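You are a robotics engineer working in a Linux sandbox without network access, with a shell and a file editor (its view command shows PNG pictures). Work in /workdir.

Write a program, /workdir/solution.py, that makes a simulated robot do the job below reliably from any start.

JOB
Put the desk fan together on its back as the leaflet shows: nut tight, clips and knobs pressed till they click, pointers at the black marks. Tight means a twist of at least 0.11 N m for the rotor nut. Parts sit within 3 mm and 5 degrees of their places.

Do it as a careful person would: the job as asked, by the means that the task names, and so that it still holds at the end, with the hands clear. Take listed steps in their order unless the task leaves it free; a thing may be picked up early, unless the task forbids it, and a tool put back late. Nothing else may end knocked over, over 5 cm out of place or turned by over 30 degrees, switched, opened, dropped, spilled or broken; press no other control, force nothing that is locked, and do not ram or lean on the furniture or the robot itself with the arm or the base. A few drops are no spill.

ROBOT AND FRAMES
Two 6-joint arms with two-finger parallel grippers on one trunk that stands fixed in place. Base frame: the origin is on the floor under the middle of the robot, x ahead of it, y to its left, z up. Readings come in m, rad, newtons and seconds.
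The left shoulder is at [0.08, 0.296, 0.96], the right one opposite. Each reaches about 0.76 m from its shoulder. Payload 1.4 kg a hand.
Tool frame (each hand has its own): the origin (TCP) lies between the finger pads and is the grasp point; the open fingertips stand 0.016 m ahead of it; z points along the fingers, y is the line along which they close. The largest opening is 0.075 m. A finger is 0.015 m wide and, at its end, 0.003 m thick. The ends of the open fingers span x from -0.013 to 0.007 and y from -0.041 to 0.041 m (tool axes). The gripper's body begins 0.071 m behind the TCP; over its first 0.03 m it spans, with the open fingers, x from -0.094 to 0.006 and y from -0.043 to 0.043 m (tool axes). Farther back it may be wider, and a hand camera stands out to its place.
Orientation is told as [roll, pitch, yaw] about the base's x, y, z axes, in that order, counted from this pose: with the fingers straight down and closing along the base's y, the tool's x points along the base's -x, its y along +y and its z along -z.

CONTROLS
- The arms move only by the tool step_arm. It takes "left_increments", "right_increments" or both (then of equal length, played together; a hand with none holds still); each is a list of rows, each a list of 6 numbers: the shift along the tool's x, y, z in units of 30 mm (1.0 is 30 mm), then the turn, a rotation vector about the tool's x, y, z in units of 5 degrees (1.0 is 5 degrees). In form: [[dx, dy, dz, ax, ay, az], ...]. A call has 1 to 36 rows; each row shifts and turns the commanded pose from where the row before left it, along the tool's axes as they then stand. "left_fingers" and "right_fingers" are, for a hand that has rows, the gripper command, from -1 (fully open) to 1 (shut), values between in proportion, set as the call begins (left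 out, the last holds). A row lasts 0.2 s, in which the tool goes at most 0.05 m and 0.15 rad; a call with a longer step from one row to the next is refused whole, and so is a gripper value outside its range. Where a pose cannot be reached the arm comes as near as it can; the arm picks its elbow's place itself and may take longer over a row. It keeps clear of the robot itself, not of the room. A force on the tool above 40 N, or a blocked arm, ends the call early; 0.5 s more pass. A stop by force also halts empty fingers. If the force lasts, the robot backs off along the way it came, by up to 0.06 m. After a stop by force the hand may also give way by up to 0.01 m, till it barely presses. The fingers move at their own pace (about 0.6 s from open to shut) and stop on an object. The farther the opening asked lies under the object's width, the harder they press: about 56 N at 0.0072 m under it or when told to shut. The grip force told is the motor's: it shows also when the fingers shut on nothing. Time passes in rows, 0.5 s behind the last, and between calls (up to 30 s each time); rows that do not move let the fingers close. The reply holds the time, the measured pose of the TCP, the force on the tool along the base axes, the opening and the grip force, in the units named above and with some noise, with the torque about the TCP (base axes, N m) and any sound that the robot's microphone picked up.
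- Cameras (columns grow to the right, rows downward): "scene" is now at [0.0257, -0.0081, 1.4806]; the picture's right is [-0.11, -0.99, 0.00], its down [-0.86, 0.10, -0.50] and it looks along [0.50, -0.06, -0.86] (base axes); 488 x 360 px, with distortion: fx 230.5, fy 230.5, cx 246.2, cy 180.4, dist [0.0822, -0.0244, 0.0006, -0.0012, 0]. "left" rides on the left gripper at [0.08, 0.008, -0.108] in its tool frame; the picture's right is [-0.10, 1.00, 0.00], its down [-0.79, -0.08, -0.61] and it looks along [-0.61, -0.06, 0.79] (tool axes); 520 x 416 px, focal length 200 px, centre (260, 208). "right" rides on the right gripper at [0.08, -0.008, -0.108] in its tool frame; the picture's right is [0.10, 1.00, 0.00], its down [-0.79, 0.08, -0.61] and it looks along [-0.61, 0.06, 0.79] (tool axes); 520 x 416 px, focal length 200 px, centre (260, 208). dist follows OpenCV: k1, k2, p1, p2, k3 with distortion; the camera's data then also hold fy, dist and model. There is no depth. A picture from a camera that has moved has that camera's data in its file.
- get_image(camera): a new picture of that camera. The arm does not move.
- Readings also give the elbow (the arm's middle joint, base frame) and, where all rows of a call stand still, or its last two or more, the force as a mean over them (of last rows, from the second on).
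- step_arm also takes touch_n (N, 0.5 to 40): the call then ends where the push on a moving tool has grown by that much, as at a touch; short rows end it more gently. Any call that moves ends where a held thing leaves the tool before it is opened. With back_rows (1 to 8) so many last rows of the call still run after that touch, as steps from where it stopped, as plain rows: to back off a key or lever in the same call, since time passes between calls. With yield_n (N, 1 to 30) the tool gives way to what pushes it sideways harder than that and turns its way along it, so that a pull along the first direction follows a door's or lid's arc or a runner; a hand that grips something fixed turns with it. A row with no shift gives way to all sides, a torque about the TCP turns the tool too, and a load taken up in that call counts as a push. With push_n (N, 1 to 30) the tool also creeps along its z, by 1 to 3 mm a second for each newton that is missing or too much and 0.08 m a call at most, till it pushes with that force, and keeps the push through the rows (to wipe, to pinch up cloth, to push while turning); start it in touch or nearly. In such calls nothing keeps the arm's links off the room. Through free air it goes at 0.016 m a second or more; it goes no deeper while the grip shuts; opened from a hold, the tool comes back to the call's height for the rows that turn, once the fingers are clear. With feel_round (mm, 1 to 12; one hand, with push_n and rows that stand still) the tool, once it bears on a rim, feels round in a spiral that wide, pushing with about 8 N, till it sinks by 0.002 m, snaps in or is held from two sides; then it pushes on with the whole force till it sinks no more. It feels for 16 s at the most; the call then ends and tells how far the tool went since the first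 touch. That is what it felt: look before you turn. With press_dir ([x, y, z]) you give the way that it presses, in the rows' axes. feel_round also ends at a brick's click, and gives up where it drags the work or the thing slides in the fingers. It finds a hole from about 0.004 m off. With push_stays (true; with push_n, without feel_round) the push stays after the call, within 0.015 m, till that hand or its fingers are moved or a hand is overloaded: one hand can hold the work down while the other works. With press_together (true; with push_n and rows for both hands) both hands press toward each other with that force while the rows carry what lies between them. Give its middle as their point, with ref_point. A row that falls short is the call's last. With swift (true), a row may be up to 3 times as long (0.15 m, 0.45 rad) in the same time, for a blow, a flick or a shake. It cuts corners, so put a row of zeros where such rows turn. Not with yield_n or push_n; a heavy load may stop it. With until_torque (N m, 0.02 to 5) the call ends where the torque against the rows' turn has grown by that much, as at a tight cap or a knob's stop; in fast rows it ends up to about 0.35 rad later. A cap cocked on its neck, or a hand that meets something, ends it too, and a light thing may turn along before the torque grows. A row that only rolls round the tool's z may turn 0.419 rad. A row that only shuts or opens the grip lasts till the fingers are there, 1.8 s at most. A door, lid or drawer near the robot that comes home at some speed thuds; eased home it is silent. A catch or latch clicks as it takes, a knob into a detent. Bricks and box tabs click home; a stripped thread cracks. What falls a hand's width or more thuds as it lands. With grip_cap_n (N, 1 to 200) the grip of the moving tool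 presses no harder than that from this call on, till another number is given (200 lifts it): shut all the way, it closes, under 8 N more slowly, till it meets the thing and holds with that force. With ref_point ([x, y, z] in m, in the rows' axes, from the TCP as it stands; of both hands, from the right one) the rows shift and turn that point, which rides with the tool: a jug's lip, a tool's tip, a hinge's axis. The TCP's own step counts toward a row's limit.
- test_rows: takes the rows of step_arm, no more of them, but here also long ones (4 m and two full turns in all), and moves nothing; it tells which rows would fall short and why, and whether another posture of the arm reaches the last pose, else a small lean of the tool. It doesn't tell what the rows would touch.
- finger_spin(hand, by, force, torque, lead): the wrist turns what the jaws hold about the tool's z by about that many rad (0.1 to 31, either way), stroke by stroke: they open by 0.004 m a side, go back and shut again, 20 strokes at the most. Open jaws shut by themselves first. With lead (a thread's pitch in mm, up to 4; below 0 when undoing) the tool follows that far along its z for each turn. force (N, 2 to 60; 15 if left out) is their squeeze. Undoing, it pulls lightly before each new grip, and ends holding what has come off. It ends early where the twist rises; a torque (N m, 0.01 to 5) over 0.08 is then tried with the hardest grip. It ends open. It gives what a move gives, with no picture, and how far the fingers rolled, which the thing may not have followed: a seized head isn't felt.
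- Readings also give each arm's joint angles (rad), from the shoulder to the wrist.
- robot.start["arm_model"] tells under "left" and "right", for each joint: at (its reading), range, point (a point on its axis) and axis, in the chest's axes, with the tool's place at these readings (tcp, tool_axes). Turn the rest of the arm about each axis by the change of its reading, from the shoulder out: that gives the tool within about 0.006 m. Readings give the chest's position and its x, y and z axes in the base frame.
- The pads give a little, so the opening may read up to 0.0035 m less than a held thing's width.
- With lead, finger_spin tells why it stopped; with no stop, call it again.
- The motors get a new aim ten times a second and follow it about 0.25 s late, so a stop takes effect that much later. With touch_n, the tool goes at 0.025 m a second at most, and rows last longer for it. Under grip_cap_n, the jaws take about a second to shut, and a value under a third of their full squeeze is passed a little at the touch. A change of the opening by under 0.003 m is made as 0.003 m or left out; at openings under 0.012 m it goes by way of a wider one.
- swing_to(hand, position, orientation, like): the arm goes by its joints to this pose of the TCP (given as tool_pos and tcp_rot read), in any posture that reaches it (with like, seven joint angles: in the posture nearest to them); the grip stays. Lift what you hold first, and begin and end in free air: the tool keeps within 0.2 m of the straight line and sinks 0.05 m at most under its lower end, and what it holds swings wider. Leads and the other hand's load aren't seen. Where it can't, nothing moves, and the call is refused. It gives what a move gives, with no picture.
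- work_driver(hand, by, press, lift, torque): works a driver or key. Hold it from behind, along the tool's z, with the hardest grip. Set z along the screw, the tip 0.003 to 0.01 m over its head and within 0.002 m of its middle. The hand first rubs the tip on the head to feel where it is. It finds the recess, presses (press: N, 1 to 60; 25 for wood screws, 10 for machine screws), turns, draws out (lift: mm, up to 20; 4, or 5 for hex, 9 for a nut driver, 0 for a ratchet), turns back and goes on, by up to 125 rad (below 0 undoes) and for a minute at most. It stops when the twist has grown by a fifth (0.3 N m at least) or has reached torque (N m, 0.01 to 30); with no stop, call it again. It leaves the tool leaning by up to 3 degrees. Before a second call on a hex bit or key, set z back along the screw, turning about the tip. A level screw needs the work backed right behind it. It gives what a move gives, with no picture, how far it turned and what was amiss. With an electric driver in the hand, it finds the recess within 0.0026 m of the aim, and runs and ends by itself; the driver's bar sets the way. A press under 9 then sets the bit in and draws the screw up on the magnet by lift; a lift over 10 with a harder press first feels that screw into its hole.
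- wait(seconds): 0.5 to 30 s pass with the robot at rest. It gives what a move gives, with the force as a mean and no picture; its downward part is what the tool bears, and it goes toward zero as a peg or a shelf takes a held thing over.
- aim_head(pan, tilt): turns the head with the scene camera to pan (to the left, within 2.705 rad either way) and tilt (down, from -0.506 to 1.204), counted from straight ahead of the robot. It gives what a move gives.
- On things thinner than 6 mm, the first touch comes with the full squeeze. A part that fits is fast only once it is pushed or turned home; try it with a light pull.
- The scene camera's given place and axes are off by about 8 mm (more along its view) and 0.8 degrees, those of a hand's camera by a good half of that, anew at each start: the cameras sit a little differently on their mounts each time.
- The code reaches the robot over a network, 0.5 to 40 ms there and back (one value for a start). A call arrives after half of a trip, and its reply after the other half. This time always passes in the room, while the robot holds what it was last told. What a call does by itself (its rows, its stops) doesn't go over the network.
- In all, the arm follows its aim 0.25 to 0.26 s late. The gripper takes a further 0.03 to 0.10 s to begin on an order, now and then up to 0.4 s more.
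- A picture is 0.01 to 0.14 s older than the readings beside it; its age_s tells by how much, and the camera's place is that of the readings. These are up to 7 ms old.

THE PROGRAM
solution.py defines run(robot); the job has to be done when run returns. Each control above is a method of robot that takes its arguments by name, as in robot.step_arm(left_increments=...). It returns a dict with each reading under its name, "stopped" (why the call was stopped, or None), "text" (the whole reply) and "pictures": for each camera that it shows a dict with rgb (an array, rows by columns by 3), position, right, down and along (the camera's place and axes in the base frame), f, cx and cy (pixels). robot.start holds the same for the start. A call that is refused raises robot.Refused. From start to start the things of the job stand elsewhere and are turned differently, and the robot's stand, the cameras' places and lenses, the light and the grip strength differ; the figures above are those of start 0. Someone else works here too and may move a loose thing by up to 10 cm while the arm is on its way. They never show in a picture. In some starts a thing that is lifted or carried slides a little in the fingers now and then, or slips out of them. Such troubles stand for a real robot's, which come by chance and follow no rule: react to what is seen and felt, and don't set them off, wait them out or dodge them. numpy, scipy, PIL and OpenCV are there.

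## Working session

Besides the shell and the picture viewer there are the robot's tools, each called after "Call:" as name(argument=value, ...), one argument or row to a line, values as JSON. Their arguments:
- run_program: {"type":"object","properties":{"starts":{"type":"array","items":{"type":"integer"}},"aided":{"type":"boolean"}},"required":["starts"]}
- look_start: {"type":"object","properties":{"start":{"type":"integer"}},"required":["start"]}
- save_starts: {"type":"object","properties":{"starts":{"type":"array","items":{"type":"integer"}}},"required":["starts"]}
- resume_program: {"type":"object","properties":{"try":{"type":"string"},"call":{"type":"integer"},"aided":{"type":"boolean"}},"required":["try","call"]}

Start 0 reads:
t: 0.0
left_tool_pos: [0.3133, 0.2393, 0.992]
left_tcp_rot: [-0.01, -0.003, -0.002]
left_force: [-0.2, 0.5, 0.0]
left_moment: [0.0, 0.0, -0.01]
left_finger_gap: 0.075
left_grasp_force: 0.1
left_joint angles: [0.197, 0.113, 0.0, 1.658, 1.365, 1.562, 0.195]
left_elbow: [0.1089, 0.2899, 1.2222]
right_tool_pos: [0.2971, -0.4005, 0.9877]
right_tcp_rot: [-0.009, 0.014, -0.004]
right_force: [0.4, -0.6, -0.8]
right_moment: [-0.03, 0.0, 0.0]
right_finger_gap: 0.075
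right_grasp_force: 0.1
right_joint angles: [-0.337, 0.11, 0.0, 1.681, 1.361, 1.585, -0.333]
right_elbow: [0.1062, -0.3161, 1.222]
chest position: [0.0001, -0.0003, 0.9601]
chest axes: [[1.0, -0.0004, 0.0], [0.0004, 1.0, 0.0], [0.0, 0.0, 1.0]]
head pan, tilt: [-0.112, 1.045]
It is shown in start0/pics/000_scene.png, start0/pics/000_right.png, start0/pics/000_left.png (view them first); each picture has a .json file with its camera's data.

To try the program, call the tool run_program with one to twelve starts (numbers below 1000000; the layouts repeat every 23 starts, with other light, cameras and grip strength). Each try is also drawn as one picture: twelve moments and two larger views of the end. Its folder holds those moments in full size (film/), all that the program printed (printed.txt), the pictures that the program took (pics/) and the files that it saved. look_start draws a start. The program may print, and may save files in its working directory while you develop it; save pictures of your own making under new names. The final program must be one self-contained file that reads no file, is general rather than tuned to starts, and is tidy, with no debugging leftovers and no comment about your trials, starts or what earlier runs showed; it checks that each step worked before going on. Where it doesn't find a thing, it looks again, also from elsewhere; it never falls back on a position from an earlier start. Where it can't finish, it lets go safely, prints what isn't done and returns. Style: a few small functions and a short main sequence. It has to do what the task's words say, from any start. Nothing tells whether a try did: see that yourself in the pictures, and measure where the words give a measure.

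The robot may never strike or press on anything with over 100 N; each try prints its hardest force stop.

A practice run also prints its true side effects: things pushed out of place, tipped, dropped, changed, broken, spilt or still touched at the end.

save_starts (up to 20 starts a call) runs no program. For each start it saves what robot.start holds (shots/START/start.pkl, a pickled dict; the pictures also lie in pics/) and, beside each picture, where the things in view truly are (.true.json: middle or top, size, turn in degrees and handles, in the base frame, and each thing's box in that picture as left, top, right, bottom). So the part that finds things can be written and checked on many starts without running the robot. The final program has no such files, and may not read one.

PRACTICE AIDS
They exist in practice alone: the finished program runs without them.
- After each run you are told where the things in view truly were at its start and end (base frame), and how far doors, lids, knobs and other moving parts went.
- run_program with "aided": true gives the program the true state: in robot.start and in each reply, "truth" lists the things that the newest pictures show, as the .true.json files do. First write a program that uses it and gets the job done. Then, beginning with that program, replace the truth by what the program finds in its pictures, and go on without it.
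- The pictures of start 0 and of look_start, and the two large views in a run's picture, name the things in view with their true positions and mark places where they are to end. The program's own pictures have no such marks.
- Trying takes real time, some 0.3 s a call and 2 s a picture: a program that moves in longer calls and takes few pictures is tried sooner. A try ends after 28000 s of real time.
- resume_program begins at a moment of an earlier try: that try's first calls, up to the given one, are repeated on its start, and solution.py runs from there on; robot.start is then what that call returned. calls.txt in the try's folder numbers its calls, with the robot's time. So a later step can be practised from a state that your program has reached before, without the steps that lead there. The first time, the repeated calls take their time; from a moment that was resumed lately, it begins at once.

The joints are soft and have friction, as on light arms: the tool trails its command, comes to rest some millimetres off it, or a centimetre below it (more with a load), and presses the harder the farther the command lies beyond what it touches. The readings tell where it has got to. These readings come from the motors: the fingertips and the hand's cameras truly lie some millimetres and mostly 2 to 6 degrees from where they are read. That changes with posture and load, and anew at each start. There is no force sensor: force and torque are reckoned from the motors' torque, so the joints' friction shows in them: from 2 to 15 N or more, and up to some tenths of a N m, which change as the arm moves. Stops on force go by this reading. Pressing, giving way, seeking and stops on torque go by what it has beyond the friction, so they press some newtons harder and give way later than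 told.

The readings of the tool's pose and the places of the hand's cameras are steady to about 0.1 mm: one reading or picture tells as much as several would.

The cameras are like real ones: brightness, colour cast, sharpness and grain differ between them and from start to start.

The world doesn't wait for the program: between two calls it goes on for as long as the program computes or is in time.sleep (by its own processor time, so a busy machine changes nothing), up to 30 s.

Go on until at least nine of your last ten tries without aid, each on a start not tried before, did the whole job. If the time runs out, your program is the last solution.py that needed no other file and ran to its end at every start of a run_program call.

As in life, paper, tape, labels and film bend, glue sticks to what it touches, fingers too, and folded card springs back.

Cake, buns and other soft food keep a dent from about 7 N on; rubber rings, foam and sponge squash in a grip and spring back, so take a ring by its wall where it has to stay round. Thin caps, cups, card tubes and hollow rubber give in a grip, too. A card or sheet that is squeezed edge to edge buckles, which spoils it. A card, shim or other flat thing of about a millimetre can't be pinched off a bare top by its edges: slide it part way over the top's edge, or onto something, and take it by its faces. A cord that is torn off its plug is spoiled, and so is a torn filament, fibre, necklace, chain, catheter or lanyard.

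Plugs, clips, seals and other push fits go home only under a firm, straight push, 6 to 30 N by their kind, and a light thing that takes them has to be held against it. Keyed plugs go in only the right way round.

```bash
cd /workdir; ls -laR . | head -50; for f in start0/pics/*.json; do echo $f; cat $f; echo; done; nproc; python3 -V
```

```text
.:
total 16
drwxr-xr-x  4 agent agent 4096 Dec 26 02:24 .
drwxr-xr-x 22 root  root  4096 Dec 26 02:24 ..
drwxr-xr-x  2 agent agent 4096 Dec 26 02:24 pics
drwxr-xr-x  3 agent agent 4096 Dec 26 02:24 start0

./pics:
total 8
drwxr-xr-x 2 agent agent 4096 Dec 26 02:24 .
drwxr-xr-x 4 agent agent 4096 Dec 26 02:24 ..

./start0:
total 12
drwxr-xr-x 3 agent agent 4096 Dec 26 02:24 .
drwxr-xr-x 4 agent agent 4096 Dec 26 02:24 ..
drwxr-xr-x 2 agent agent 4096 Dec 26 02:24 pics

./start0/pics:
total 880
drwxr-xr-x 2 agent agent   4096 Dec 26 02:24 .
drwxr-xr-x 3 agent agent   4096 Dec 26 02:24 ..
-rw-r--r-- 1 agent agent    197 Jan  1  1970 000_left.json
-rw-r--r-- 1 agent agent 333111 Jan  1  1970 000_left.png
-rw-r--r-- 1 agent agent    198 Jan  1  1970 000_right.json
-rw-r--r-- 1 agent agent 265395 Jan  1  1970 000_right.png
-rw-r--r-- 1 agent agent    277 Jan  1  1970 000_scene.json
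-rw-r--r-- 1 agent agent 275970 Jan  1  1970 000_scene.png
start0/pics/000_left.json
{"position": [0.2338, 0.2485, 1.1], "right": [0.0979, 0.9951, -0.0074], "down": [0.7838, -0.0726, 0.6168], "along": [0.6133, -0.0661, -0.7871], "f": 200.5, "cx": 260.0, "cy": 208.0, "age_s": 0.118}
start0/pics/000_right.json
{"position": [0.2199, -0.4079, 1.0966], "right": [-0.0961, 0.9954, -0.006], "down": [0.7956, 0.0804, 0.6004], "along": [0.5981, 0.053, -0.7996], "f": 200.5, "cx": 260.0, "cy": 208.0, "age_s": 0.127}
start0/pics/000_scene.json
{"position": [0.0257, -0.0081, 1.4806], "right": [-0.1119, -0.9937, 0.0], "down": [-0.8593, 0.0968, -0.5022], "along": [0.499, -0.0562, -0.8648], "f": 230.5, "cx": 246.2, "cy": 180.4, "fy": 230.5, "dist": [0.0822, -0.0244, 0.0006, -0.0012, 0], "model": "radial", "age_s": 0.11}
2
Python 3.13.15
```

View /workdir/start0/pics/000_scene.png

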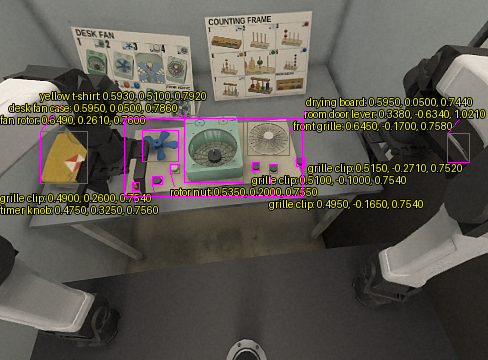

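View /workdir/start0/pics/000_right.png

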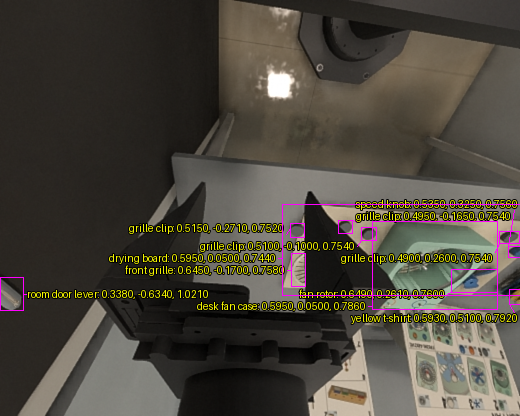

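View /workdir/start0/pics/000_left.png

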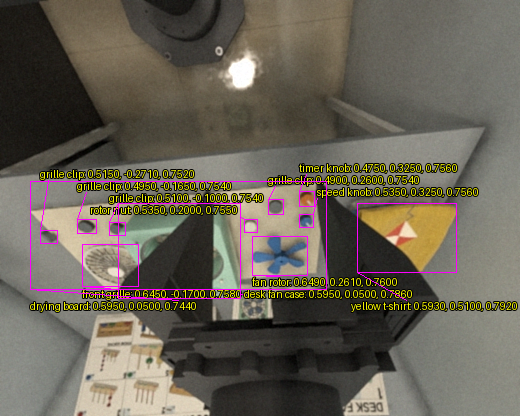

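Call:
save_starts(
  starts=[0,1,2,3,4,5,6,7,8,9,10,11,12,13,14,15,16,17,18,19],
)

```text
shots/0: start.pkl, pics/000_scene.true.json, pics/000_right.true.json, pics/000_left.true.json
shots/1: start.pkl, pics/000_scene.true.json, pics/000_right.true.json, pics/000_left.true.json
shots/2: start.pkl, pics/000_scene.true.json, pics/000_right.true.json, pics/000_left.true.json
shots/3: start.pkl, pics/000_scene.true.json, pics/000_right.true.json, pics/000_left.true.json
shots/4: start.pkl, pics/000_scene.true.json, pics/000_right.true.json, pics/000_left.true.json
shots/5: start.pkl, pics/000_scene.true.json, pics/000_right.true.json, pics/000_left.true.json
shots/6: start.pkl, pics/000_scene.true.json, pics/000_right.true.json, pics/000_left.true.json
shots/7: start.pkl, pics/000_scene.true.json, pics/000_right.true.json, pics/000_left.true.json
shots/8: start.pkl, pics/000_scene.true.json, pics/000_right.true.json, pics/000_left.true.json
shots/9: start.pkl, pics/000_scene.true.json, pics/000_right.true.json, pics/000_left.true.json
shots/10: start.pkl, pics/000_scene.true.json, pics/000_right.true.json, pics/000_left.true.json
shots/11: start.pkl, pics/000_scene.true.json, pics/000_right.true.json, pics/000_left.true.json
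shots/12: start.pkl, pics/000_scene.true.json, pics/000_right.true.json, pics/000_left.true.json
shots/13: start.pkl, pics/000_scene.true.json, pics/000_right.true.json, pics/000_left.true.json
shots/14: start.pkl, pics/000_scene.true.json, pics/000_right.true.json, pics/000_left.true.json
shots/15: start.pkl, pics/000_scene.true.json, pics/000_right.true.json, pics/000_left.true.json
shots/16: start.pkl, pics/000_scene.true.json, pics/000_right.true.json, pics/000_left.true.json
shots/17: start.pkl, pics/000_scene.true.json, pics/000_right.true.json, pics/000_left.true.json
shots/18: start.pkl, pics/000_scene.true.json, pics/000_right.true.json, pics/000_left.true.json
shots/19: start.pkl, pics/000_scene.true.json, pics/000_right.true.json, pics/000_left.true.json
```

Call:
look_start(
  start=1,
)

```text
t: 0.0
left_tool_pos: [0.2872, 0.1726, 0.9912]
left_tcp_rot: [0.005, -0.007, -0.007]
left_force: [-0.2, 0.4, 0.1]
left_moment: [0.01, -0.02, 0.01]
left_finger_gap: 0.075
left_grasp_force: 0.1
left_joint angles: [0.445, 0.101, 0.0, 1.674, 1.363, 1.58, 0.438]
left_elbow: [0.102, 0.2801, 1.223]
right_tool_pos: [0.2773, -0.4396, 0.9896]
right_tcp_rot: [-0.012, 0.005, -0.007]
right_force: [0.5, -0.6, -0.1]
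right_moment: [-0.03, -0.01, 0.0]
right_finger_gap: 0.075
right_grasp_force: 0.1
right_joint angles: [-0.483, 0.091, 0.0, 1.693, 1.356, 1.585, -0.476]
right_elbow: [0.099, -0.3199, 1.2231]
chest position: [0.0001, 0.0001, 0.9602]
chest axes: [[1.0, -0.0004, 0.0], [0.0004, 1.0, 0.0], [0.0, 0.0, 1.0]]
head pan, tilt: [-0.061, 0.939]
pictures: runs/002_start1/pics/000_scene.png, runs/002_start1/pics/000_right.png, runs/002_start1/pics/000_left.png
```

```bash
cd /workdir; ls -R shots/0 runs; cat shots/0/pics/000_scene.true.json; echo; cat shots/0/pics/000_left.true.json; python3 -c "
import pickle
s=pickle.load(open('shots/0/start.pkl','rb'))
for k,v in s.items():
    if k=='pictures':
        for c,p in v.items(): print(c,{a:(b if a!='rgb' else b.shape) for a,b in p.items()})
    else: print(k,repr(v))
"
```

```text
runs:
002_start1

runs/002_start1:
pics

runs/002_start1/pics:
000_left.json
000_left.png
000_right.json
000_right.png
000_scene.json
000_scene.png

shots/0:
pics
start.pkl

shots/0/pics:
000_left.json
000_left.png
000_left.true.json
000_right.json
000_right.png
000_right.true.json
000_scene.json
000_scene.png
000_scene.true.json
{"time_s": 0.0, "things": [{"name": "fan rotor", "centre": [0.649, 0.261, 0.76], "size": [0.142, 0.144, 0.024], "yaw": -90.0, "tilt": 0, "foot_top_z": [0.748, 0.772], "box": [142, 130, 178, 161]}, {"name": "front grille", "centre": [0.645, -0.17, 0.758], "size": [0.174, 0.174, 0.02], "yaw": -90.0, "tilt": 0, "foot_top_z": [0.748, 0.768], "box": [247, 121, 289, 155]}, {"name": "rotor nut", "centre": [0.535, 0.2, 0.755], "size": [0.028, 0.028, 0.014], "yaw": 180.0, "tilt": 0, "foot_top_z": [0.748, 0.762], "box": [170, 164, 179, 173]}, {"name": "grille clip", "centre": [0.51, -0.1, 0.754], "size": [0.031, 0.03, 0.012], "yaw": 180.0, "tilt":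 0, "foot_top_z": [0.748, 0.76], "box": [252, 162, 259, 170]}, {"name": "grille clip", "centre": [0.495, -0.165, 0.754], "size": [0.031, 0.03, 0.012], "yaw": 180.0, "tilt": 0, "foot_top_z": [0.748, 0.76], "box": [269, 164, 277, 173]}, {"name": "grille clip", "centre": [0.515, -0.271, 0.752], "size": [0.031, 0.03, 0.012], "yaw": 2.0, "tilt": 25, "foot_top_z": [0.74, 0.764], "box": [296, 157, 304, 166]}, {"name": "grille clip", "centre": [0.49, 0.26, 0.754], "size": [0.031, 0.03, 0.012], "yaw": 180.0, "tilt": 0, "foot_top_z": [0.748, 0.76], "box": [152, 176, 162, 184]}, {"name": "speed knob", "centre": [0.535, 0.325, 0.756], "size": [0.028, 0.027, 0.016], "yaw": -55.0, "tilt": 0, "foot_top_z": [0.748, 0.764]}, {"name": "timer knob", "centre": [0.475, 0.325, 0.756], "size": [0.028, 0.027, 0.016], "yaw": -55.0, "tilt": 0, "foot_top_z": [0.748, 0.764], "box": [132, 182, 139, 190]}, {"name": "room door lever", "centre": [0.338, -0.634, 1.021], "handles": [[0.308, -0.712, 1.022]], "moves": "turns", "axis": [0.0, -1.0, 0.0], "pivot": [0.378, -0.654, 1.02], "now": -0.0, "shut_open": [0.0, 40.0], "box": [447, 133, 469, 162]}, {"name": "desk fan case", "centre": [0.595, 0.05, 0.786], "size": [0.2, 0.25, 0.076], "yaw": -90.0, "tilt": 0, "foot_top_z": [0.748, 0.824], "box": [184, 115, 243, 182]}, {"name": "drying board", "centre": [0.595, 0.05, 0.744], "size": [0.63, 0.3, 0.008], "yaw": -90.0, "tilt": 0, "foot_top_z": [0.74, 0.748], "box": [124, 118, 302, 196]}, {"name": "yellow t-shirt", "centre": [0.593, 0.51, 0.792], "corners": [[0.493, 0.423, 0.787], [0.694, 0.41, 0.783], [0.695, 0.601, 0.8], [0.5, 0.6, 0.799]], "top_z": 0.814, "own_corners": [[0.704, 0.535, 0.795], [0.701, 0.46, 0.789], [0.621, 0.443, 0.791], [0.624, 0.573, 0.792]], "lies_open": 0.27, "neck": [0.705, 0.512, 0.791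], "box": [40, 131, 87, 183]}]}
{"time_s": 0.0, "things": [{"name": "fan rotor", "centre": [0.649, 0.261, 0.76], "size": [0.142, 0.144, 0.024], "yaw": -90.0, "tilt": 0, "foot_top_z": [0.748, 0.772], "box": [252, 236, 307, 275]}, {"name": "front grille", "centre": [0.645, -0.17, 0.758], "size": [0.174, 0.174, 0.02], "yaw": -90.0, "tilt": 0, "foot_top_z": [0.748, 0.768], "box": [82, 244, 138, 286]}, {"name": "rotor nut", "centre": [0.535, 0.2, 0.755], "size": [0.028, 0.028, 0.014], "yaw": 180.0, "tilt": 0, "foot_top_z": [0.748, 0.762], "box": [244, 219, 257, 232]}, {"name": "grille clip", "centre": [0.51, -0.1, 0.754], "size": [0.031, 0.03, 0.012], "yaw": 180.0, "tilt": 0, "foot_top_z": [0.748, 0.76], "box": [109, 222, 125, 235]}, {"name": "grille clip", "centre": [0.495, -0.165, 0.754], "size": [0.031, 0.03, 0.012], "yaw": 180.0, "tilt": 0, "foot_top_z": [0.748, 0.76], "box": [77, 219, 96, 233]}, {"name": "grille clip", "centre": [0.515, -0.271, 0.752], "size": [0.031, 0.03, 0.012], "yaw": 2.0, "tilt": 25, "foot_top_z": [0.74, 0.764], "box": [40, 230, 57, 243]}, {"name": "grille clip", "centre": [0.49, 0.26, 0.754], "size": [0.031, 0.03, 0.012], "yaw": 180.0, "tilt": 0, "foot_top_z": [0.748, 0.76], "box": [268, 199, 283, 214]}, {"name": "speed knob", "centre": [0.535, 0.325, 0.756], "size": [0.028, 0.027, 0.016], "yaw": -55.0, "tilt": 0, "foot_top_z": [0.748, 0.764], "box": [299, 214, 313, 227]}, {"name": "timer knob", "centre": [0.475, 0.325, 0.756], "size": [0.028, 0.027, 0.016], "yaw": -55.0, "tilt": 0, "foot_top_z": [0.748, 0.764], "box": [299, 191, 314, 206]}, {"name": "room door lever", "centre": [0.338, -0.634, 1.021], "handles": [[0.308, -0.712, 1.022]], "moves": "turns", "axis": [0.0, -1.0, 0.0], "pivot": [0.378, -0.654, 1.02], "now": -0.0, "shut_open": [0.0, 40.0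]}, {"name": "desk fan case", "centre": [0.595, 0.05, 0.786], "size": [0.2, 0.25, 0.076], "yaw": -90.0, "tilt": 0, "foot_top_z": [0.748, 0.824], "box": [118, 203, 240, 298]}, {"name": "drying board", "centre": [0.595, 0.05, 0.744], "size": [0.63, 0.3, 0.008], "yaw": -90.0, "tilt": 0, "foot_top_z": [0.74, 0.748], "box": [30, 181, 326, 289]}, {"name": "yellow t-shirt", "centre": [0.593, 0.51, 0.792], "corners": [[0.493, 0.423, 0.787], [0.694, 0.41, 0.783], [0.695, 0.601, 0.8], [0.5, 0.6, 0.799]], "top_z": 0.814, "own_corners": [[0.704, 0.535, 0.795], [0.701, 0.46, 0.789], [0.621, 0.443, 0.791], [0.624, 0.573, 0.792]], "lies_open": 0.27, "neck": [0.705, 0.512, 0.791], "box": [357, 203, 456, 272]}]}stopped None
text 't: 0.0\nleft_tool_pos: [0.3133, 0.2393, 0.992]\nleft_tcp_rot: [-0.01, -0.003, -0.002]\nleft_force: [-0.2, 0.5, 0.0]\nleft_moment: [0.0, 0.0, -0.01]\nleft_finger_gap: 0.075\nleft_grasp_force: 0.1\nleft_joint angles: [0.197, 0.113, 0.0, 1.658, 1.365, 1.562, 0.195]\nleft_elbow: [0.1089, 0.2899, 1.2222]\nright_tool_pos: [0.2971, -0.4005, 0.9877]\nright_tcp_rot: [-0.009, 0.014, -0.004]\nright_force: [0.4, -0.6, -0.8]\nright_moment: [-0.03, 0.0, 0.0]\nright_finger_gap: 0.075\nright_grasp_force: 0.1\nright_joint angles: [-0.337, 0.11, 0.0, 1.681, 1.361, 1.585, -0.333]\nright_elbow: [0.1062, -0.3161, 1.222]\nchest position: [0.0001, -0.0003, 0.9601]\nchest axes: [[1.0, -0.0004, 0.0], [0.0004, 1.0, 0.0], [0.0, 0.0, 1.0]]\nhead pan, tilt: [-0.112, 1.045]'
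t 0.0
left_tool_pos [0.3133, 0.2393, 0.992]
left_tcp_rot [-0.01, -0.003, -0.002]
left_force [-0.2, 0.5, 0.0]
left_moment [0.0, 0.0, -0.01]
left_finger_gap 0.075
left_grasp_force 0.1
left_joint angles [0.197, 0.113, 0.0, 1.658, 1.365, 1.562, 0.195]
left_elbow [0.1089, 0.2899, 1.2222]
right_tool_pos [0.2971, -0.4005, 0.9877]
right_tcp_rot [-0.009, 0.014, -0.004]
right_force [0.4, -0.6, -0.8]
right_moment [-0.03, 0.0, 0.0]
right_finger_gap 0.075
right_grasp_force 0.1
right_joint angles [-0.337, 0.11, 0.0, 1.681, 1.361, 1.585, -0.333]
right_elbow [0.1062, -0.3161, 1.222]
chest position [0.0001, -0.0003, 0.9601]
chest axes [[1.0, -0.0004, 0.0], [0.0004, 1.0, 0.0], [0.0, 0.0, 1.0]]
head pan, tilt [-0.112, 1.045]
scene {'position': array([ 0.0257, -0.0081,  1.4806]), 'right': array([-0.1119, -0.9937,  0.    ]), 'down': array([-0.8593,  0.0968, -0.5022]), 'along': array([ 0.499 , -0.0562, -0.8648]), 'f': 230.5, 'cx': 246.2, 'cy': 180.4, 'fy': 230.5, 'dist': array([ 0.0822, -0.0244,  0.0006, -0.0012,  0.    ]), 'model': 'radial', 'age_s': 0.11, 'rgb': (360, 488, 3)}
right {'position': array([ 0.2199, -0.4079,  1.0966]), 'right': array([-0.0961,  0.9954, -0.006 ]), 'down': array([0.7956, 0.0804, 0.6004]), 'along': array([ 0.5981,  0.053 , -0.7996]), 'f': 200.5, 'cx': 260.0, 'cy': 208.0, 'age_s': 0.127, 'rgb': (416, 520, 3)}
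left {'position': array([0.2338, 0.2485, 1.1   ]), 'right': array([ 0.0979,  0.9951, -0.0074]), 'down': array([ 0.7838, -0.0726,  0.6168]), 'along': array([ 0.6133, -0.0661, -0.7871]), 'f': 200.5, 'cx': 260.0, 'cy': 208.0, 'age_s': 0.118, 'rgb': (416, 520, 3)}
arm_model {'left': {'at': [0.1967, 0.11292, 0.0, 1.65719, 1.36537, 1.5619, 0.19548], 'range': [[-2.58309, 3.01942], [-1.53589, 2.05949], [0.0, 0.0], [0.03491, 3.05433], [-1.53589, 1.53589], [0.03491, 3.10669], [-2.05949, 2.05949]], 'point': [[0.06, 0.3, -0.0409], [0.0796, 0.2961, 0.0], [0.0796, 0.2961, 0.0], [0.1088, 0.2902, 0.2623], [0.356, 0.241, 0.2726], [0.3951, 0.2332, 0.1988], [0.3566, 0.2406, 0.1633]], 'axis': [[0.0, 0.0, -1.0], [0.1954, 0.9807, 0.0], [0.0, 0.0, 0.0], [0.1954, 0.9807, 0.0], [0.1954, 0.9807, 0.0], [0.9807, -0.1954, 0.006], [-0.0042, 0.0099, 0.9999]], 'slides': [False, False, False, False, False, False, False], 'tcp': [0.3131, 0.2393, 0.0321], 'tool_axes': [[-1.0, 0.0012, -0.0042], [0.0013, 1.0, -0.0099], [0.0042, -0.0099, -0.9999]]}, 'right': {'at': [-0.33598, 0.11065, 0.0, 1.68093, 1.36066, 1.58424, -0.33353], 'range': [[-2.58309, 3.01942], [-1.53589, 2.05949], [0.0, 0.0], [0.03491, 3.05433], [-1.53589, 1.53589], [0.03491, 3.10669], [-2.05949, 2.05949]], 'point': [[0.06, -0.3, -0.0409], [0.0789, -0.3066, 0.0], [0.0789, -0.3066, 0.0], [0.1064, -0.3162, 0.2624], [0.3445, -0.3993, 0.2673], [0.381, -0.4121, 0.1929], [0.3432, -0.3994, 0.158]], 'axis': [[0.0, 0.0, 1.0], [0.3297, 0.9441, 0.0], [0.0, 0.0, 0.0], [0.3297, 0.9441, 0.0], [0.3297, 0.9441, 0.0], [-0.944, 0.3297, 0.0107], [-0.0145, -0.0092, -0.9999]], 'slides': [False, False, False, False, False, False, False], 'tcp': [0.2973, -0.4005, 0.0276], 'tool_axes': [[-0.9999, 0.0025, 0.0145], [0.0024, 1.0, -0.0093], [-0.0145, -0.0092, -0.9999]]}}
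```

View /workdir/runs/002_start1/pics/000_scene.png

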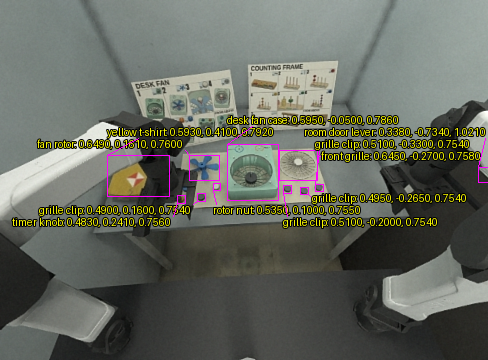

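```bash
cd /workdir; cat > /tmp/sum.py <<'E'
import json,pickle,sys
for s in range(20):
    d={}
    for c in ['scene','left','right']:
        for t in json.load(open(f'shots/{s}/pics/000_{c}.true.json'))['things']:
            d[(t['name'],tuple(t['centre']))]=t
    st=pickle.load(open(f'shots/{s}/start.pkl','rb'))
    print('==',s,st['left_tool_pos'],st['right_tool_pos'],st['chest position'], st['pictures']['scene']['rgb'].shape, st['pictures']['scene']['f'],st['pictures']['left']['f'],st['pictures']['right']['f'],st['pictures']['left']['rgb'].shape)
    for k,t in sorted(d.items()):
        print('  ',t['name'],t['centre'],t.get('yaw'),t.get('tilt'),t.get('size'))
E
python3 /tmp/sum.py
```

```text
== 0 [0.3133, 0.2393, 0.992] [0.2971, -0.4005, 0.9877] [0.0001, -0.0003, 0.9601] (360, 488, 3) 230.5 200.5 200.5 (416, 520, 3)
   desk fan case [0.595, 0.05, 0.786] -90.0 0 [0.2, 0.25, 0.076]
   drying board [0.595, 0.05, 0.744] -90.0 0 [0.63, 0.3, 0.008]
   fan rotor [0.649, 0.261, 0.76] -90.0 0 [0.142, 0.144, 0.024]
   front grille [0.645, -0.17, 0.758] -90.0 0 [0.174, 0.174, 0.02]
   grille clip [0.49, 0.26, 0.754] 180.0 0 [0.031, 0.03, 0.012]
   grille clip [0.495, -0.165, 0.754] 180.0 0 [0.031, 0.03, 0.012]
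   grille clip [0.51, -0.1, 0.754] 180.0 0 [0.031, 0.03, 0.012]
   grille clip [0.515, -0.271, 0.752] 2.0 25 [0.031, 0.03, 0.012]
   room door lever [0.338, -0.634, 1.021] None None None
   rotor nut [0.535, 0.2, 0.755] 180.0 0 [0.028, 0.028, 0.014]
   speed knob [0.535, 0.325, 0.756] -55.0 0 [0.028, 0.027, 0.016]
   timer knob [0.475, 0.325, 0.756] -55.0 0 [0.028, 0.027, 0.016]
   yellow t-shirt [0.593, 0.51, 0.792] None None None
== 1 [0.2872, 0.1726, 0.9912] [0.2773, -0.4396, 0.9896] [0.0001, 0.0001, 0.9602] (360, 488, 3) 207.9 200.5 200.5 (416, 520, 3)
   desk fan case [0.595, -0.05, 0.786] -90.0 0 [0.2, 0.25, 0.076]
   fan rotor [0.649, 0.161, 0.76] -90.0 0 [0.142, 0.144, 0.024]
   front grille [0.645, -0.27, 0.758] -90.0 0 [0.174, 0.174, 0.02]
   grille clip [0.49, 0.16, 0.754] 180.0 0 [0.031, 0.03, 0.012]
   grille clip [0.495, -0.265, 0.754] 180.0 0 [0.031, 0.03, 0.012]
   grille clip [0.51, -0.33, 0.754] 180.0 0 [0.031, 0.03, 0.012]
   grille clip [0.51, -0.2, 0.754] 180.0 0 [0.031, 0.03, 0.012]
   room door lever [0.338, -0.734, 1.021] None None None
   rotor nut [0.535, 0.1, 0.755] 180.0 0 [0.028, 0.028, 0.014]
   speed knob [0.535, 0.225, 0.756] -55.0 0 [0.028, 0.027, 0.016]
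   timer knob [0.483, 0.241, 0.756] -122.0 0 [0.028, 0.027, 0.016]
   yellow t-shirt [0.593, 0.41, 0.792] None None None
== 2 [0.3059, 0.2528, 0.9914] [0.2897, -0.4213, 0.988] [-0.0002, -0.0002, 0.9601] (360, 488, 3) 227.6 200.5 200.5 (416, 520, 3)
   fan rotor [0.649, 0.211, 0.76] -90.0 0 [0.142, 0.144, 0.024]
   folded t-shirt [0.611, 0.455, 0.75] -91.0 0 [0.189, 0.229, 0.021]
   folded t-shirt [0.613, 0.452, 0.771] -89.0 0 [0.189, 0.229, 0.021]
   front grille [0.645, -0.22, 0.758] -90.0 0 [0.174, 0.174, 0.02]
   grille clip [0.49, 0.21, 0.754] 180.0 0 [0.031, 0.03, 0.012]
   grille clip [0.495, -0.215, 0.754] 180.0 0 [0.031, 0.03, 0.012]
   grille clip [0.51, -0.15, 0.754] 180.0 0 [0.031, 0.03, 0.012]
   grille clip [0.604, -0.409, 0.746] -69.0 0 [0.031, 0.03, 0.012]
   room door lever [0.338, -0.684, 1.021] None None None
   rotor nut [0.535, 0.15, 0.755] 180.0 0 [0.028, 0.028, 0.014]
   speed knob [0.535, 0.275, 0.756] -55.0 0 [0.028, 0.027, 0.016]
   timer knob [0.475, 0.275, 0.756] -55.0 0 [0.028, 0.027, 0.016]
   yellow t-shirt [0.593, 0.46, 0.792] None None None
== 3 [0.2914, 0.2653, 0.9915] [0.2962, -0.4053, 0.9892] [0.0, 0.0001, 0.96] (360, 488, 3) 229.7 200.5 200.5 (416, 520, 3)
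   desk fan case [0.595, 0.05, 0.786] -90.0 0 [0.2, 0.25, 0.076]
   drying board [0.595, 0.05, 0.744] -90.0 0 [0.63, 0.3, 0.008]
   fan rotor [0.649, 0.261, 0.76] -90.0 0 [0.142, 0.144, 0.024]
   front grille [0.645, -0.17, 0.758] -90.0 0 [0.174, 0.174, 0.02]
   grille clip [0.49, 0.26, 0.754] 180.0 0 [0.031, 0.03, 0.012]
   grille clip [0.504, -0.254, 0.754] 11.0 0 [0.031, 0.03, 0.012]
   grille clip [0.51, -0.1, 0.754] 180.0 0 [0.031, 0.03, 0.012]
   grille clip [0.52, -0.34, 0.746] 44.0 0 [0.031, 0.03, 0.012]
   room door lever [0.338, -0.634, 1.021] None None None
   rotor nut [0.535, 0.2, 0.755] 180.0 0 [0.028, 0.028, 0.014]
   speed knob [0.543, 0.357, 0.756] -3.0 0 [0.028, 0.027, 0.016]
   timer knob [0.438, 0.345, 0.753] -91.0 28 [0.028, 0.027, 0.016]
   yellow t-shirt [0.593, 0.51, 0.792] None None None
== 4 [0.2921, 0.1602, 0.9919] [0.2645, -0.0708, 0.9914] [0.0001, -0.0, 0.9601] (360, 488, 3) 202.5 200.5 200.5 (416, 520, 3)
   desk fan case [0.595, -0.05, 0.786] -90.0 0 [0.2, 0.25, 0.076]
   drying board [0.595, -0.05, 0.744] -90.0 0 [0.63, 0.3, 0.008]
   fan rotor [0.649, 0.161, 0.76] -90.0 0 [0.142, 0.144, 0.024]
   front grille [0.645, -0.27, 0.758] -90.0 0 [0.174, 0.174, 0.02]
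   grille clip [0.49, 0.16, 0.754] 180.0 0 [0.031, 0.03, 0.012]
   grille clip [0.495, -0.265, 0.754] 180.0 0 [0.031, 0.03, 0.012]
   grille clip [0.51, -0.2, 0.754] 180.0 0 [0.031, 0.03, 0.012]
   grille clip [0.634, -0.428, 0.746] 140.0 0 [0.031, 0.03, 0.012]
   rotor nut [0.535, 0.1, 0.755] 180.0 0 [0.028, 0.028, 0.014]
   speed knob [0.535, 0.225, 0.756] -55.0 0 [0.028, 0.027, 0.016]
   timer knob [0.475, 0.225, 0.756] -55.0 0 [0.028, 0.027, 0.016]
   yellow t-shirt [0.593, 0.41, 0.792] None None None
== 5 [0.3075, 0.2511, 1.0191] [0.2898, -0.4191, 0.9886] [-0.0001, 0.0, 0.9601] (360, 488, 3) 185.0 200.5 200.5 (416, 520, 3)
   fan rotor [0.649, 0.211, 0.76] -90.0 0 [0.142, 0.144, 0.024]
   folded t-shirt [0.613, 0.452, 0.771] -89.0 0 [0.189, 0.229, 0.021]
   front grille [0.645, -0.22, 0.758] -90.0 0 [0.174, 0.174, 0.02]
   grille clip [0.488, -0.294, 0.754] 37.0 0 [0.031, 0.03, 0.012]
   grille clip [0.49, 0.21, 0.754] 180.0 0 [0.031, 0.03, 0.012]
   grille clip [0.495, -0.215, 0.754] 180.0 0 [0.031, 0.03, 0.012]
   grille clip [0.51, -0.15, 0.754] 180.0 0 [0.031, 0.03, 0.012]
   room door lever [0.338, -0.684, 1.021] None None None
   rotor nut [0.535, 0.15, 0.755] 180.0 0 [0.028, 0.028, 0.014]
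   speed knob [0.535, 0.275, 0.756] -55.0 0 [0.028, 0.027, 0.016]
   timer knob [0.474, 0.311, 0.756] -73.0 0 [0.028, 0.027, 0.016]
   yellow t-shirt [0.593, 0.46, 0.792] None None None
== 6 [0.294, 0.1549, 0.992] [0.2645, -0.0733, 0.9921] [-0.0001, 0.0001, 0.96] (360, 488, 3) 193.7 200.5 200.5 (416, 520, 3)
   desk fan case [0.595, -0.05, 0.786] -90.0 0 [0.2, 0.25, 0.076]
   drying board [0.595, -0.05, 0.744] -90.0 0 [0.63, 0.3, 0.008]
   fan rotor [0.649, 0.161, 0.76] -90.0 0 [0.142, 0.144, 0.024]
   front grille [0.645, -0.27, 0.758] -90.0 0 [0.174, 0.174, 0.02]
   grille clip [0.49, 0.16, 0.754] -180.0 0 [0.031, 0.03, 0.012]
   grille clip [0.495, -0.265, 0.754] -180.0 0 [0.031, 0.03, 0.012]
   grille clip [0.51, -0.2, 0.754] -180.0 0 [0.031, 0.03, 0.012]
   grille clip [0.687, -0.433, 0.746] 72.0 0 [0.031, 0.03, 0.012]
   rotor nut [0.535, 0.1, 0.755] -180.0 0 [0.028, 0.028, 0.014]
   speed knob [0.536, 0.24, 0.756] -36.0 0 [0.028, 0.027, 0.016]
   timer knob [0.475, 0.225, 0.756] -55.0 0 [0.028, 0.027, 0.016]
   yellow t-shirt [0.593, 0.41, 0.792] None None None
== 7 [0.2918, 0.1659, 0.992] [0.2774, -0.4405, 1.0129] [-0.0001, -0.0001, 0.9601] (360, 488, 3) 177.0 200.5 200.5 (416, 520, 3)
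   desk fan case [0.595, -0.05, 0.786] -90.0 0 [0.2, 0.25, 0.076]
   drying board [0.595, -0.05, 0.744] -90.0 0 [0.63, 0.3, 0.008]
   fan rotor [0.649, 0.161, 0.76] -90.0 0 [0.142, 0.144, 0.024]
   folded t-shirt [0.613, 0.402, 0.771] -89.0 0 [0.189, 0.229, 0.021]
   front grille [0.645, -0.27, 0.758] -90.0 0 [0.174, 0.174, 0.02]
   grille clip [0.49, 0.16, 0.754] -180.0 0 [0.031, 0.03, 0.012]
   grille clip [0.495, -0.265, 0.754] -180.0 0 [0.031, 0.03, 0.012]
   grille clip [0.51, -0.2, 0.754] -180.0 0 [0.031, 0.03, 0.012]
   grille clip [0.615, -0.436, 0.746] -77.0 0 [0.031, 0.03, 0.012]
   room door lever [0.339, -0.734, 1.021] None None None
   rotor nut [0.535, 0.1, 0.755] -180.0 0 [0.028, 0.028, 0.014]
   speed knob [0.535, 0.225, 0.756] -55.0 0 [0.028, 0.027, 0.016]
   timer knob [0.475, 0.225, 0.756] -55.0 0 [0.028, 0.027, 0.016]
   yellow t-shirt [0.593, 0.41, 0.792] None None None
== 8 [0.3004, 0.1441, 0.9922] [0.3064, -0.1293, 0.9919] [-0.0001, -0.0001, 0.96] (360, 488, 3) 182.5 200.5 200.5 (416, 520, 3)
   desk fan case [0.595, -0.05, 0.786] -90.0 0 [0.2, 0.25, 0.076]
   drying board [0.595, -0.05, 0.744] -90.0 0 [0.63, 0.3, 0.008]
   fan rotor [0.649, 0.161, 0.76] -90.0 0 [0.142, 0.144, 0.024]
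   front grille [0.645, -0.27, 0.758] -90.0 0 [0.174, 0.174, 0.02]
   grille clip [0.49, 0.16, 0.754] 180.0 0 [0.031, 0.03, 0.012]
   grille clip [0.495, -0.265, 0.754] 180.0 0 [0.031, 0.03, 0.012]
   grille clip [0.51, -0.2, 0.754] 180.0 0 [0.031, 0.03, 0.012]
   grille clip [0.576, -0.44, 0.746] 76.0 0 [0.031, 0.03, 0.012]
   rotor nut [0.535, 0.1, 0.755] 180.0 0 [0.028, 0.028, 0.014]
   speed knob [0.53, 0.234, 0.756] 91.0 0 [0.028, 0.027, 0.016]
   timer knob [0.475, 0.225, 0.756] -55.0 0 [0.028, 0.027, 0.016]
   yellow t-shirt [0.593, 0.41, 0.792] None None None
== 9 [0.2335, 0.495, 1.0246] [0.2878, -0.4263, 0.9887] [0.0001, -0.0001, 0.96] (360, 488, 3) 210.7 200.5 200.5 (416, 520, 3)
   fan rotor [0.649, 0.211, 0.76] -90.0 0 [0.142, 0.144, 0.024]
   front grille [0.645, -0.22, 0.758] -90.0 0 [0.174, 0.174, 0.02]
   grille clip [0.472, -0.285, 0.754] 2.0 0 [0.031, 0.03, 0.012]
   grille clip [0.49, 0.21, 0.754] 180.0 0 [0.031, 0.03, 0.012]
   grille clip [0.51, -0.15, 0.754] 180.0 0 [0.031, 0.03, 0.012]
   grille clip [0.601, -0.362, 0.746] 42.0 0 [0.031, 0.03, 0.012]
   room door lever [0.338, -0.684, 1.021] None None None
   rotor nut [0.535, 0.15, 0.755] 180.0 0 [0.028, 0.028, 0.014]
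   speed knob [0.535, 0.275, 0.756] -55.0 0 [0.028, 0.027, 0.016]
   timer knob [0.475, 0.275, 0.756] -55.0 0 [0.028, 0.027, 0.016]
   yellow t-shirt [0.593, 0.46, 0.792] None None None
== 10 [0.2322, 0.4959, 0.9905] [0.288, -0.4242, 0.9906] [-0.0001, -0.0, 0.96] (360, 488, 3) 212.0 200.5 200.5 (416, 520, 3)
   fan rotor [0.649, 0.211, 0.76] -90.0 0 [0.142, 0.144, 0.024]
   folded t-shirt [0.611, 0.455, 0.75] -91.0 0 [0.189, 0.229, 0.021]
   folded t-shirt [0.613, 0.452, 0.771] -89.0 0 [0.189, 0.229, 0.021]
   front grille [0.645, -0.22, 0.758] -90.0 0 [0.174, 0.174, 0.02]
   grille clip [0.49, 0.21, 0.754] 180.0 0 [0.031, 0.03, 0.012]
   grille clip [0.506, -0.292, 0.754] 151.0 0 [0.031, 0.03, 0.012]
   grille clip [0.51, -0.15, 0.754] 180.0 0 [0.031, 0.03, 0.012]
   grille clip [0.592, -0.388, 0.746] 60.0 0 [0.031, 0.03, 0.012]
   room door lever [0.338, -0.684, 1.021] None None None
   rotor nut [0.535, 0.15, 0.755] 180.0 0 [0.028, 0.028, 0.014]
   speed knob [0.535, 0.275, 0.756] -55.0 0 [0.028, 0.027, 0.016]
   timer knob [0.452, 0.295, 0.756] -154.0 0 [0.028, 0.027, 0.016]
   yellow t-shirt [0.593, 0.46, 0.792] None None None
== 11 [0.299, 0.1505, 0.9913] [0.2604, -0.078, 0.9916] [-0.0001, 0.0, 0.9601] (360, 488, 3) 242.6 200.5 200.5 (416, 520, 3)
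   desk fan case [0.595, -0.05, 0.786] -90.0 0 [0.2, 0.25, 0.076]
   drying board [0.595, -0.05, 0.744] -90.0 0 [0.63, 0.3, 0.008]
   fan rotor [0.649, 0.161, 0.76] -90.0 0 [0.142, 0.144, 0.024]
   front grille [0.645, -0.27, 0.758] -90.0 0 [0.174, 0.174, 0.02]
   grille clip [0.49, 0.16, 0.754] 180.0 0 [0.031, 0.03, 0.012]
   grille clip [0.495, -0.265, 0.754] 180.0 0 [0.031, 0.03, 0.012]
   grille clip [0.51, -0.2, 0.754] 180.0 0 [0.031, 0.03, 0.012]
   grille clip [0.567, -0.395, 0.746] -75.0 0 [0.031, 0.03, 0.012]
   rotor nut [0.535, 0.1, 0.755] 180.0 0 [0.028, 0.028, 0.014]
   speed knob [0.535, 0.225, 0.756] -55.0 0 [0.028, 0.027, 0.016]
   timer knob [0.487, 0.262, 0.756] -174.0 0 [0.028, 0.027, 0.016]
   yellow t-shirt [0.593, 0.41, 0.792] None None None
== 12 [0.2945, 0.1568, 0.9916] [0.2642, -0.0727, 0.9923] [0.0, -0.0, 0.9599] (360, 488, 3) 184.8 200.5 200.5 (416, 520, 3)
   desk fan case [0.595, -0.05, 0.786] -90.0 0 [0.2, 0.25, 0.076]
   drying board [0.595, -0.05, 0.744] -90.0 0 [0.63, 0.3, 0.008]
   fan rotor [0.649, 0.161, 0.76] -90.0 0 [0.142, 0.144, 0.024]
   front grille [0.645, -0.27, 0.758] -90.0 0 [0.174, 0.174, 0.02]
   grille clip [0.49, 0.16, 0.754] 180.0 0 [0.031, 0.03, 0.012]
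   grille clip [0.495, -0.265, 0.754] 180.0 0 [0.031, 0.03, 0.012]
   grille clip [0.51, -0.2, 0.754] 180.0 0 [0.031, 0.03, 0.012]
   grille clip [0.535, -0.425, 0.746] -52.0 0 [0.031, 0.03, 0.012]
   rotor nut [0.535, 0.1, 0.755] 180.0 0 [0.028, 0.028, 0.014]
   speed knob [0.535, 0.225, 0.756] -55.0 0 [0.028, 0.027, 0.016]
   timer knob [0.475, 0.225, 0.756] -55.0 0 [0.028, 0.027, 0.016]
   yellow t-shirt [0.593, 0.41, 0.792] None None None
== 13 [0.2603, 0.087, 0.9936] [0.3022, -0.1416, 0.9921] [-0.0001, -0.0002, 0.9599] (360, 488, 3) 220.0 200.5 200.5 (416, 520, 3)
   desk fan case [0.595, -0.1, 0.786] -90.0 0 [0.2, 0.25, 0.076]
   drying board [0.595, -0.1, 0.744] -90.0 0 [0.63, 0.3, 0.008]
   fan rotor [0.649, 0.111, 0.76] -90.0 0 [0.142, 0.144, 0.024]
   front grille [0.645, -0.32, 0.758] -90.0 0 [0.174, 0.174, 0.02]
   grille clip [0.49, 0.11, 0.754] 180.0 0 [0.031, 0.03, 0.012]
   grille clip [0.495, -0.315, 0.754] 180.0 0 [0.031, 0.03, 0.012]
   grille clip [0.505, -0.407, 0.754] 75.0 0 [0.031, 0.03, 0.012]
   grille clip [0.51, -0.25, 0.754] 180.0 0 [0.031, 0.03, 0.012]
   rotor nut [0.535, 0.05, 0.755] 180.0 0 [0.028, 0.028, 0.014]
   speed knob [0.535, 0.175, 0.756] -55.0 0 [0.028, 0.027, 0.016]
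   timer knob [0.457, 0.183, 0.756] -88.0 0 [0.028, 0.027, 0.016]
== 14 [0.3037, 0.1365, 0.9927] [0.2778, -0.4415, 0.988] [-0.0002, -0.0001, 0.9602] (360, 488, 3) 211.6 200.5 200.5 (416, 520, 3)
   desk fan case [0.595, -0.05, 0.786] -90.0 0 [0.2, 0.25, 0.076]
   drying board [0.595, -0.05, 0.744] -90.0 0 [0.63, 0.3, 0.008]
   fan rotor [0.649, 0.161, 0.76] -90.0 0 [0.142, 0.144, 0.024]
   front grille [0.645, -0.27, 0.758] -90.0 0 [0.174, 0.174, 0.02]
   grille clip [0.472, -0.375, 0.751] -167.0 20 [0.031, 0.03, 0.012]
   grille clip [0.49, 0.16, 0.754] 180.0 0 [0.031, 0.03, 0.012]
   grille clip [0.495, -0.265, 0.754] 180.0 0 [0.031, 0.03, 0.012]
   grille clip [0.51, -0.2, 0.754] 180.0 0 [0.031, 0.03, 0.012]
   rotor nut [0.535, 0.1, 0.755] 180.0 0 [0.028, 0.028, 0.014]
   speed knob [0.535, 0.225, 0.756] -55.0 0 [0.028, 0.027, 0.016]
   timer knob [0.475, 0.225, 0.756] -55.0 0 [0.028, 0.027, 0.016]
   yellow t-shirt [0.593, 0.41, 0.792] None None None
== 15 [0.3119, 0.2441, 0.9911] [0.2999, -0.3973, 0.9894] [0.0001, 0.0, 0.9599] (360, 488, 3) 192.8 200.5 200.5 (416, 520, 3)
   desk fan case [0.595, 0.05, 0.786] -90.0 0 [0.2, 0.25, 0.076]
   drying board [0.595, 0.05, 0.744] -90.0 0 [0.63, 0.3, 0.008]
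   fan rotor [0.649, 0.261, 0.76] -90.0 0 [0.142, 0.144, 0.024]
   front grille [0.645, -0.17, 0.758] -90.0 0 [0.174, 0.174, 0.02]
   grille clip [0.49, 0.26, 0.754] 180.0 0 [0.031, 0.03, 0.012]
   grille clip [0.495, -0.165, 0.754] 180.0 0 [0.031, 0.03, 0.012]
   grille clip [0.51, -0.1, 0.754] 180.0 0 [0.031, 0.03, 0.012]
   grille clip [0.547, -0.334, 0.746] -68.0 0 [0.031, 0.03, 0.012]
   room door lever [0.338, -0.634, 1.021] None None None
   rotor nut [0.535, 0.2, 0.755] 180.0 0 [0.028, 0.028, 0.014]
   speed knob [0.522, 0.339, 0.756] -177.0 0 [0.028, 0.027, 0.016]
   timer knob [0.451, 0.361, 0.756] 177.0 0 [0.028, 0.027, 0.016]
   yellow t-shirt [0.593, 0.51, 0.792] None None None
== 16 [0.2997, 0.1456, 1.0245] [0.2764, -0.4406, 0.9877] [0.0, -0.0, 0.9598] (360, 488, 3) 208.9 200.5 200.5 (416, 520, 3)
   desk fan case [0.595, -0.05, 0.786] -90.0 0 [0.2, 0.25, 0.076]
   fan rotor [0.649, 0.161, 0.76] -90.0 0 [0.142, 0.144, 0.024]
   front grille [0.645, -0.27, 0.758] -90.0 0 [0.174, 0.174, 0.02]
   grille clip [0.475, -0.364, 0.754] -77.0 0 [0.031, 0.03, 0.012]
   grille clip [0.49, 0.16, 0.754] 180.0 0 [0.031, 0.03, 0.012]
   grille clip [0.495, -0.265, 0.754] 180.0 0 [0.031, 0.03, 0.012]
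   grille clip [0.51, -0.2, 0.754] 180.0 0 [0.031, 0.03, 0.012]
   rotor nut [0.535, 0.1, 0.755] 180.0 0 [0.028, 0.028, 0.014]
   speed knob [0.535, 0.225, 0.756] -55.0 0 [0.028, 0.027, 0.016]
   timer knob [0.475, 0.225, 0.756] -55.0 0 [0.028, 0.027, 0.016]
== 17 [0.3307, 0.2187, 0.9924] [0.2788, -0.4387, 0.9882] [0.0001, -0.0001, 0.9599] (360, 488, 3) 191.3 200.5 200.5 (416, 520, 3)
   desk fan case [0.595, -0.05, 0.786] -90.0 0 [0.2, 0.25, 0.076]
   fan rotor [0.649, 0.161, 0.76] -90.0 0 [0.142, 0.144, 0.024]
   folded t-shirt [0.611, 0.405, 0.75] -91.0 0 [0.189, 0.229, 0.021]
   folded t-shirt [0.613, 0.402, 0.771] -89.0 0 [0.189, 0.229, 0.021]
   front grille [0.645, -0.27, 0.758] -90.0 0 [0.174, 0.174, 0.02]
   grille clip [0.49, 0.16, 0.754] 180.0 0 [0.031, 0.03, 0.012]
   grille clip [0.495, -0.265, 0.754] 180.0 0 [0.031, 0.03, 0.012]
   grille clip [0.499, -0.418, 0.746] -93.0 0 [0.031, 0.03, 0.012]
   grille clip [0.51, -0.2, 0.754] 180.0 0 [0.031, 0.03, 0.012]
   room door lever [0.338, -0.734, 1.021] None None None
   rotor nut [0.535, 0.1, 0.755] 180.0 0 [0.028, 0.028, 0.014]
   speed knob [0.535, 0.225, 0.756] -55.0 0 [0.028, 0.027, 0.016]
   timer knob [0.468, 0.264, 0.756] 10.0 0 [0.028, 0.027, 0.016]
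   yellow t-shirt [0.593, 0.41, 0.792] None None None
== 18 [0.2894, 0.2668, 0.9914] [0.2958, -0.4069, 0.9882] [-0.0, 0.0, 0.96] (360, 488, 3) 200.2 200.5 200.5 (416, 520, 3)
   desk fan case [0.595, 0.05, 0.786] -90.0 0 [0.2, 0.25, 0.076]
   drying board [0.595, 0.05, 0.744] -90.0 0 [0.63, 0.3, 0.008]
   fan rotor [0.649, 0.261, 0.76] -90.0 0 [0.142, 0.144, 0.024]
   front grille [0.645, -0.17, 0.758] -90.0 0 [0.174, 0.174, 0.02]
   grille clip [0.49, 0.26, 0.754] 180.0 0 [0.031, 0.03, 0.012]
   grille clip [0.51, -0.1, 0.754] 180.0 0 [0.031, 0.03, 0.012]
   grille clip [0.519, -0.247, 0.754] -175.0 0 [0.031, 0.03, 0.012]
   grille clip [0.651, -0.337, 0.746] 112.0 0 [0.031, 0.03, 0.012]
   room door lever [0.338, -0.634, 1.021] None None None
   rotor nut [0.535, 0.2, 0.755] 180.0 0 [0.028, 0.028, 0.014]
   speed knob [0.545, 0.361, 0.756] 176.0 0 [0.028, 0.027, 0.016]
   timer knob [0.475, 0.325, 0.756] -55.0 0 [0.028, 0.027, 0.016]
   yellow t-shirt [0.593, 0.51, 0.792] None None None
== 19 [0.3293, 0.2128, 0.9914] [0.2784, -0.4421, 1.0183] [0.0001, -0.0001, 0.96] (360, 488, 3) 218.6 200.5 200.5 (416, 520, 3)
   desk fan case [0.595, -0.05, 0.786] -90.0 0 [0.2, 0.25, 0.076]
   drying board [0.595, -0.05, 0.744] -90.0 0 [0.63, 0.3, 0.008]
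   fan rotor [0.649, 0.161, 0.76] -90.0 0 [0.142, 0.144, 0.024]
   folded t-shirt [0.611, 0.405, 0.75] -91.0 0 [0.189, 0.229, 0.021]
   folded t-shirt [0.613, 0.402, 0.771] -89.0 0 [0.189, 0.229, 0.021]
   front grille [0.645, -0.27, 0.758] -90.0 0 [0.174, 0.174, 0.02]
   grille clip [0.49, 0.16, 0.754] 180.0 0 [0.031, 0.03, 0.012]
   grille clip [0.495, -0.265, 0.754] 180.0 0 [0.031, 0.03, 0.012]
   grille clip [0.51, -0.2, 0.754] 180.0 0 [0.031, 0.03, 0.012]
   grille clip [0.623, -0.413, 0.746] -141.0 0 [0.031, 0.03, 0.012]
   rotor nut [0.535, 0.1, 0.755] 180.0 0 [0.028, 0.028, 0.014]
   speed knob [0.545, 0.24, 0.756] -19.0 0 [0.028, 0.027, 0.016]
   timer knob [0.475, 0.225, 0.756] -55.0 0 [0.028, 0.027, 0.016]
   yellow t-shirt [0.593, 0.41, 0.792] None None None
```

```bash
cd /workdir; mkdir -p v; python3 -c "
import pickle,cv2,numpy as np
ims=[]
for s in range(12):
    st=pickle.load(open(f'shots/{s}/start.pkl','rb'))
    ims.append(cv2.resize(st['pictures']['scene']['rgb'],(488,360)))
g=np.vstack([np.hstack(ims[i*4:i*4+4]) for i in range(3)])
cv2.imwrite('v/grid.png',g[:,:,::-1])
st=pickle.load(open(f'shots/0/start.pkl','rb'))
im=st['pictures']['scene']['rgb'][0:220,40:340]
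cv2.imwrite('v/s0.png',cv2.resize(im,None,fx=5,fy=5,interpolation=cv2.INTER_CUBIC)[:,:,::-1])
"
```

```text
(no output)
```

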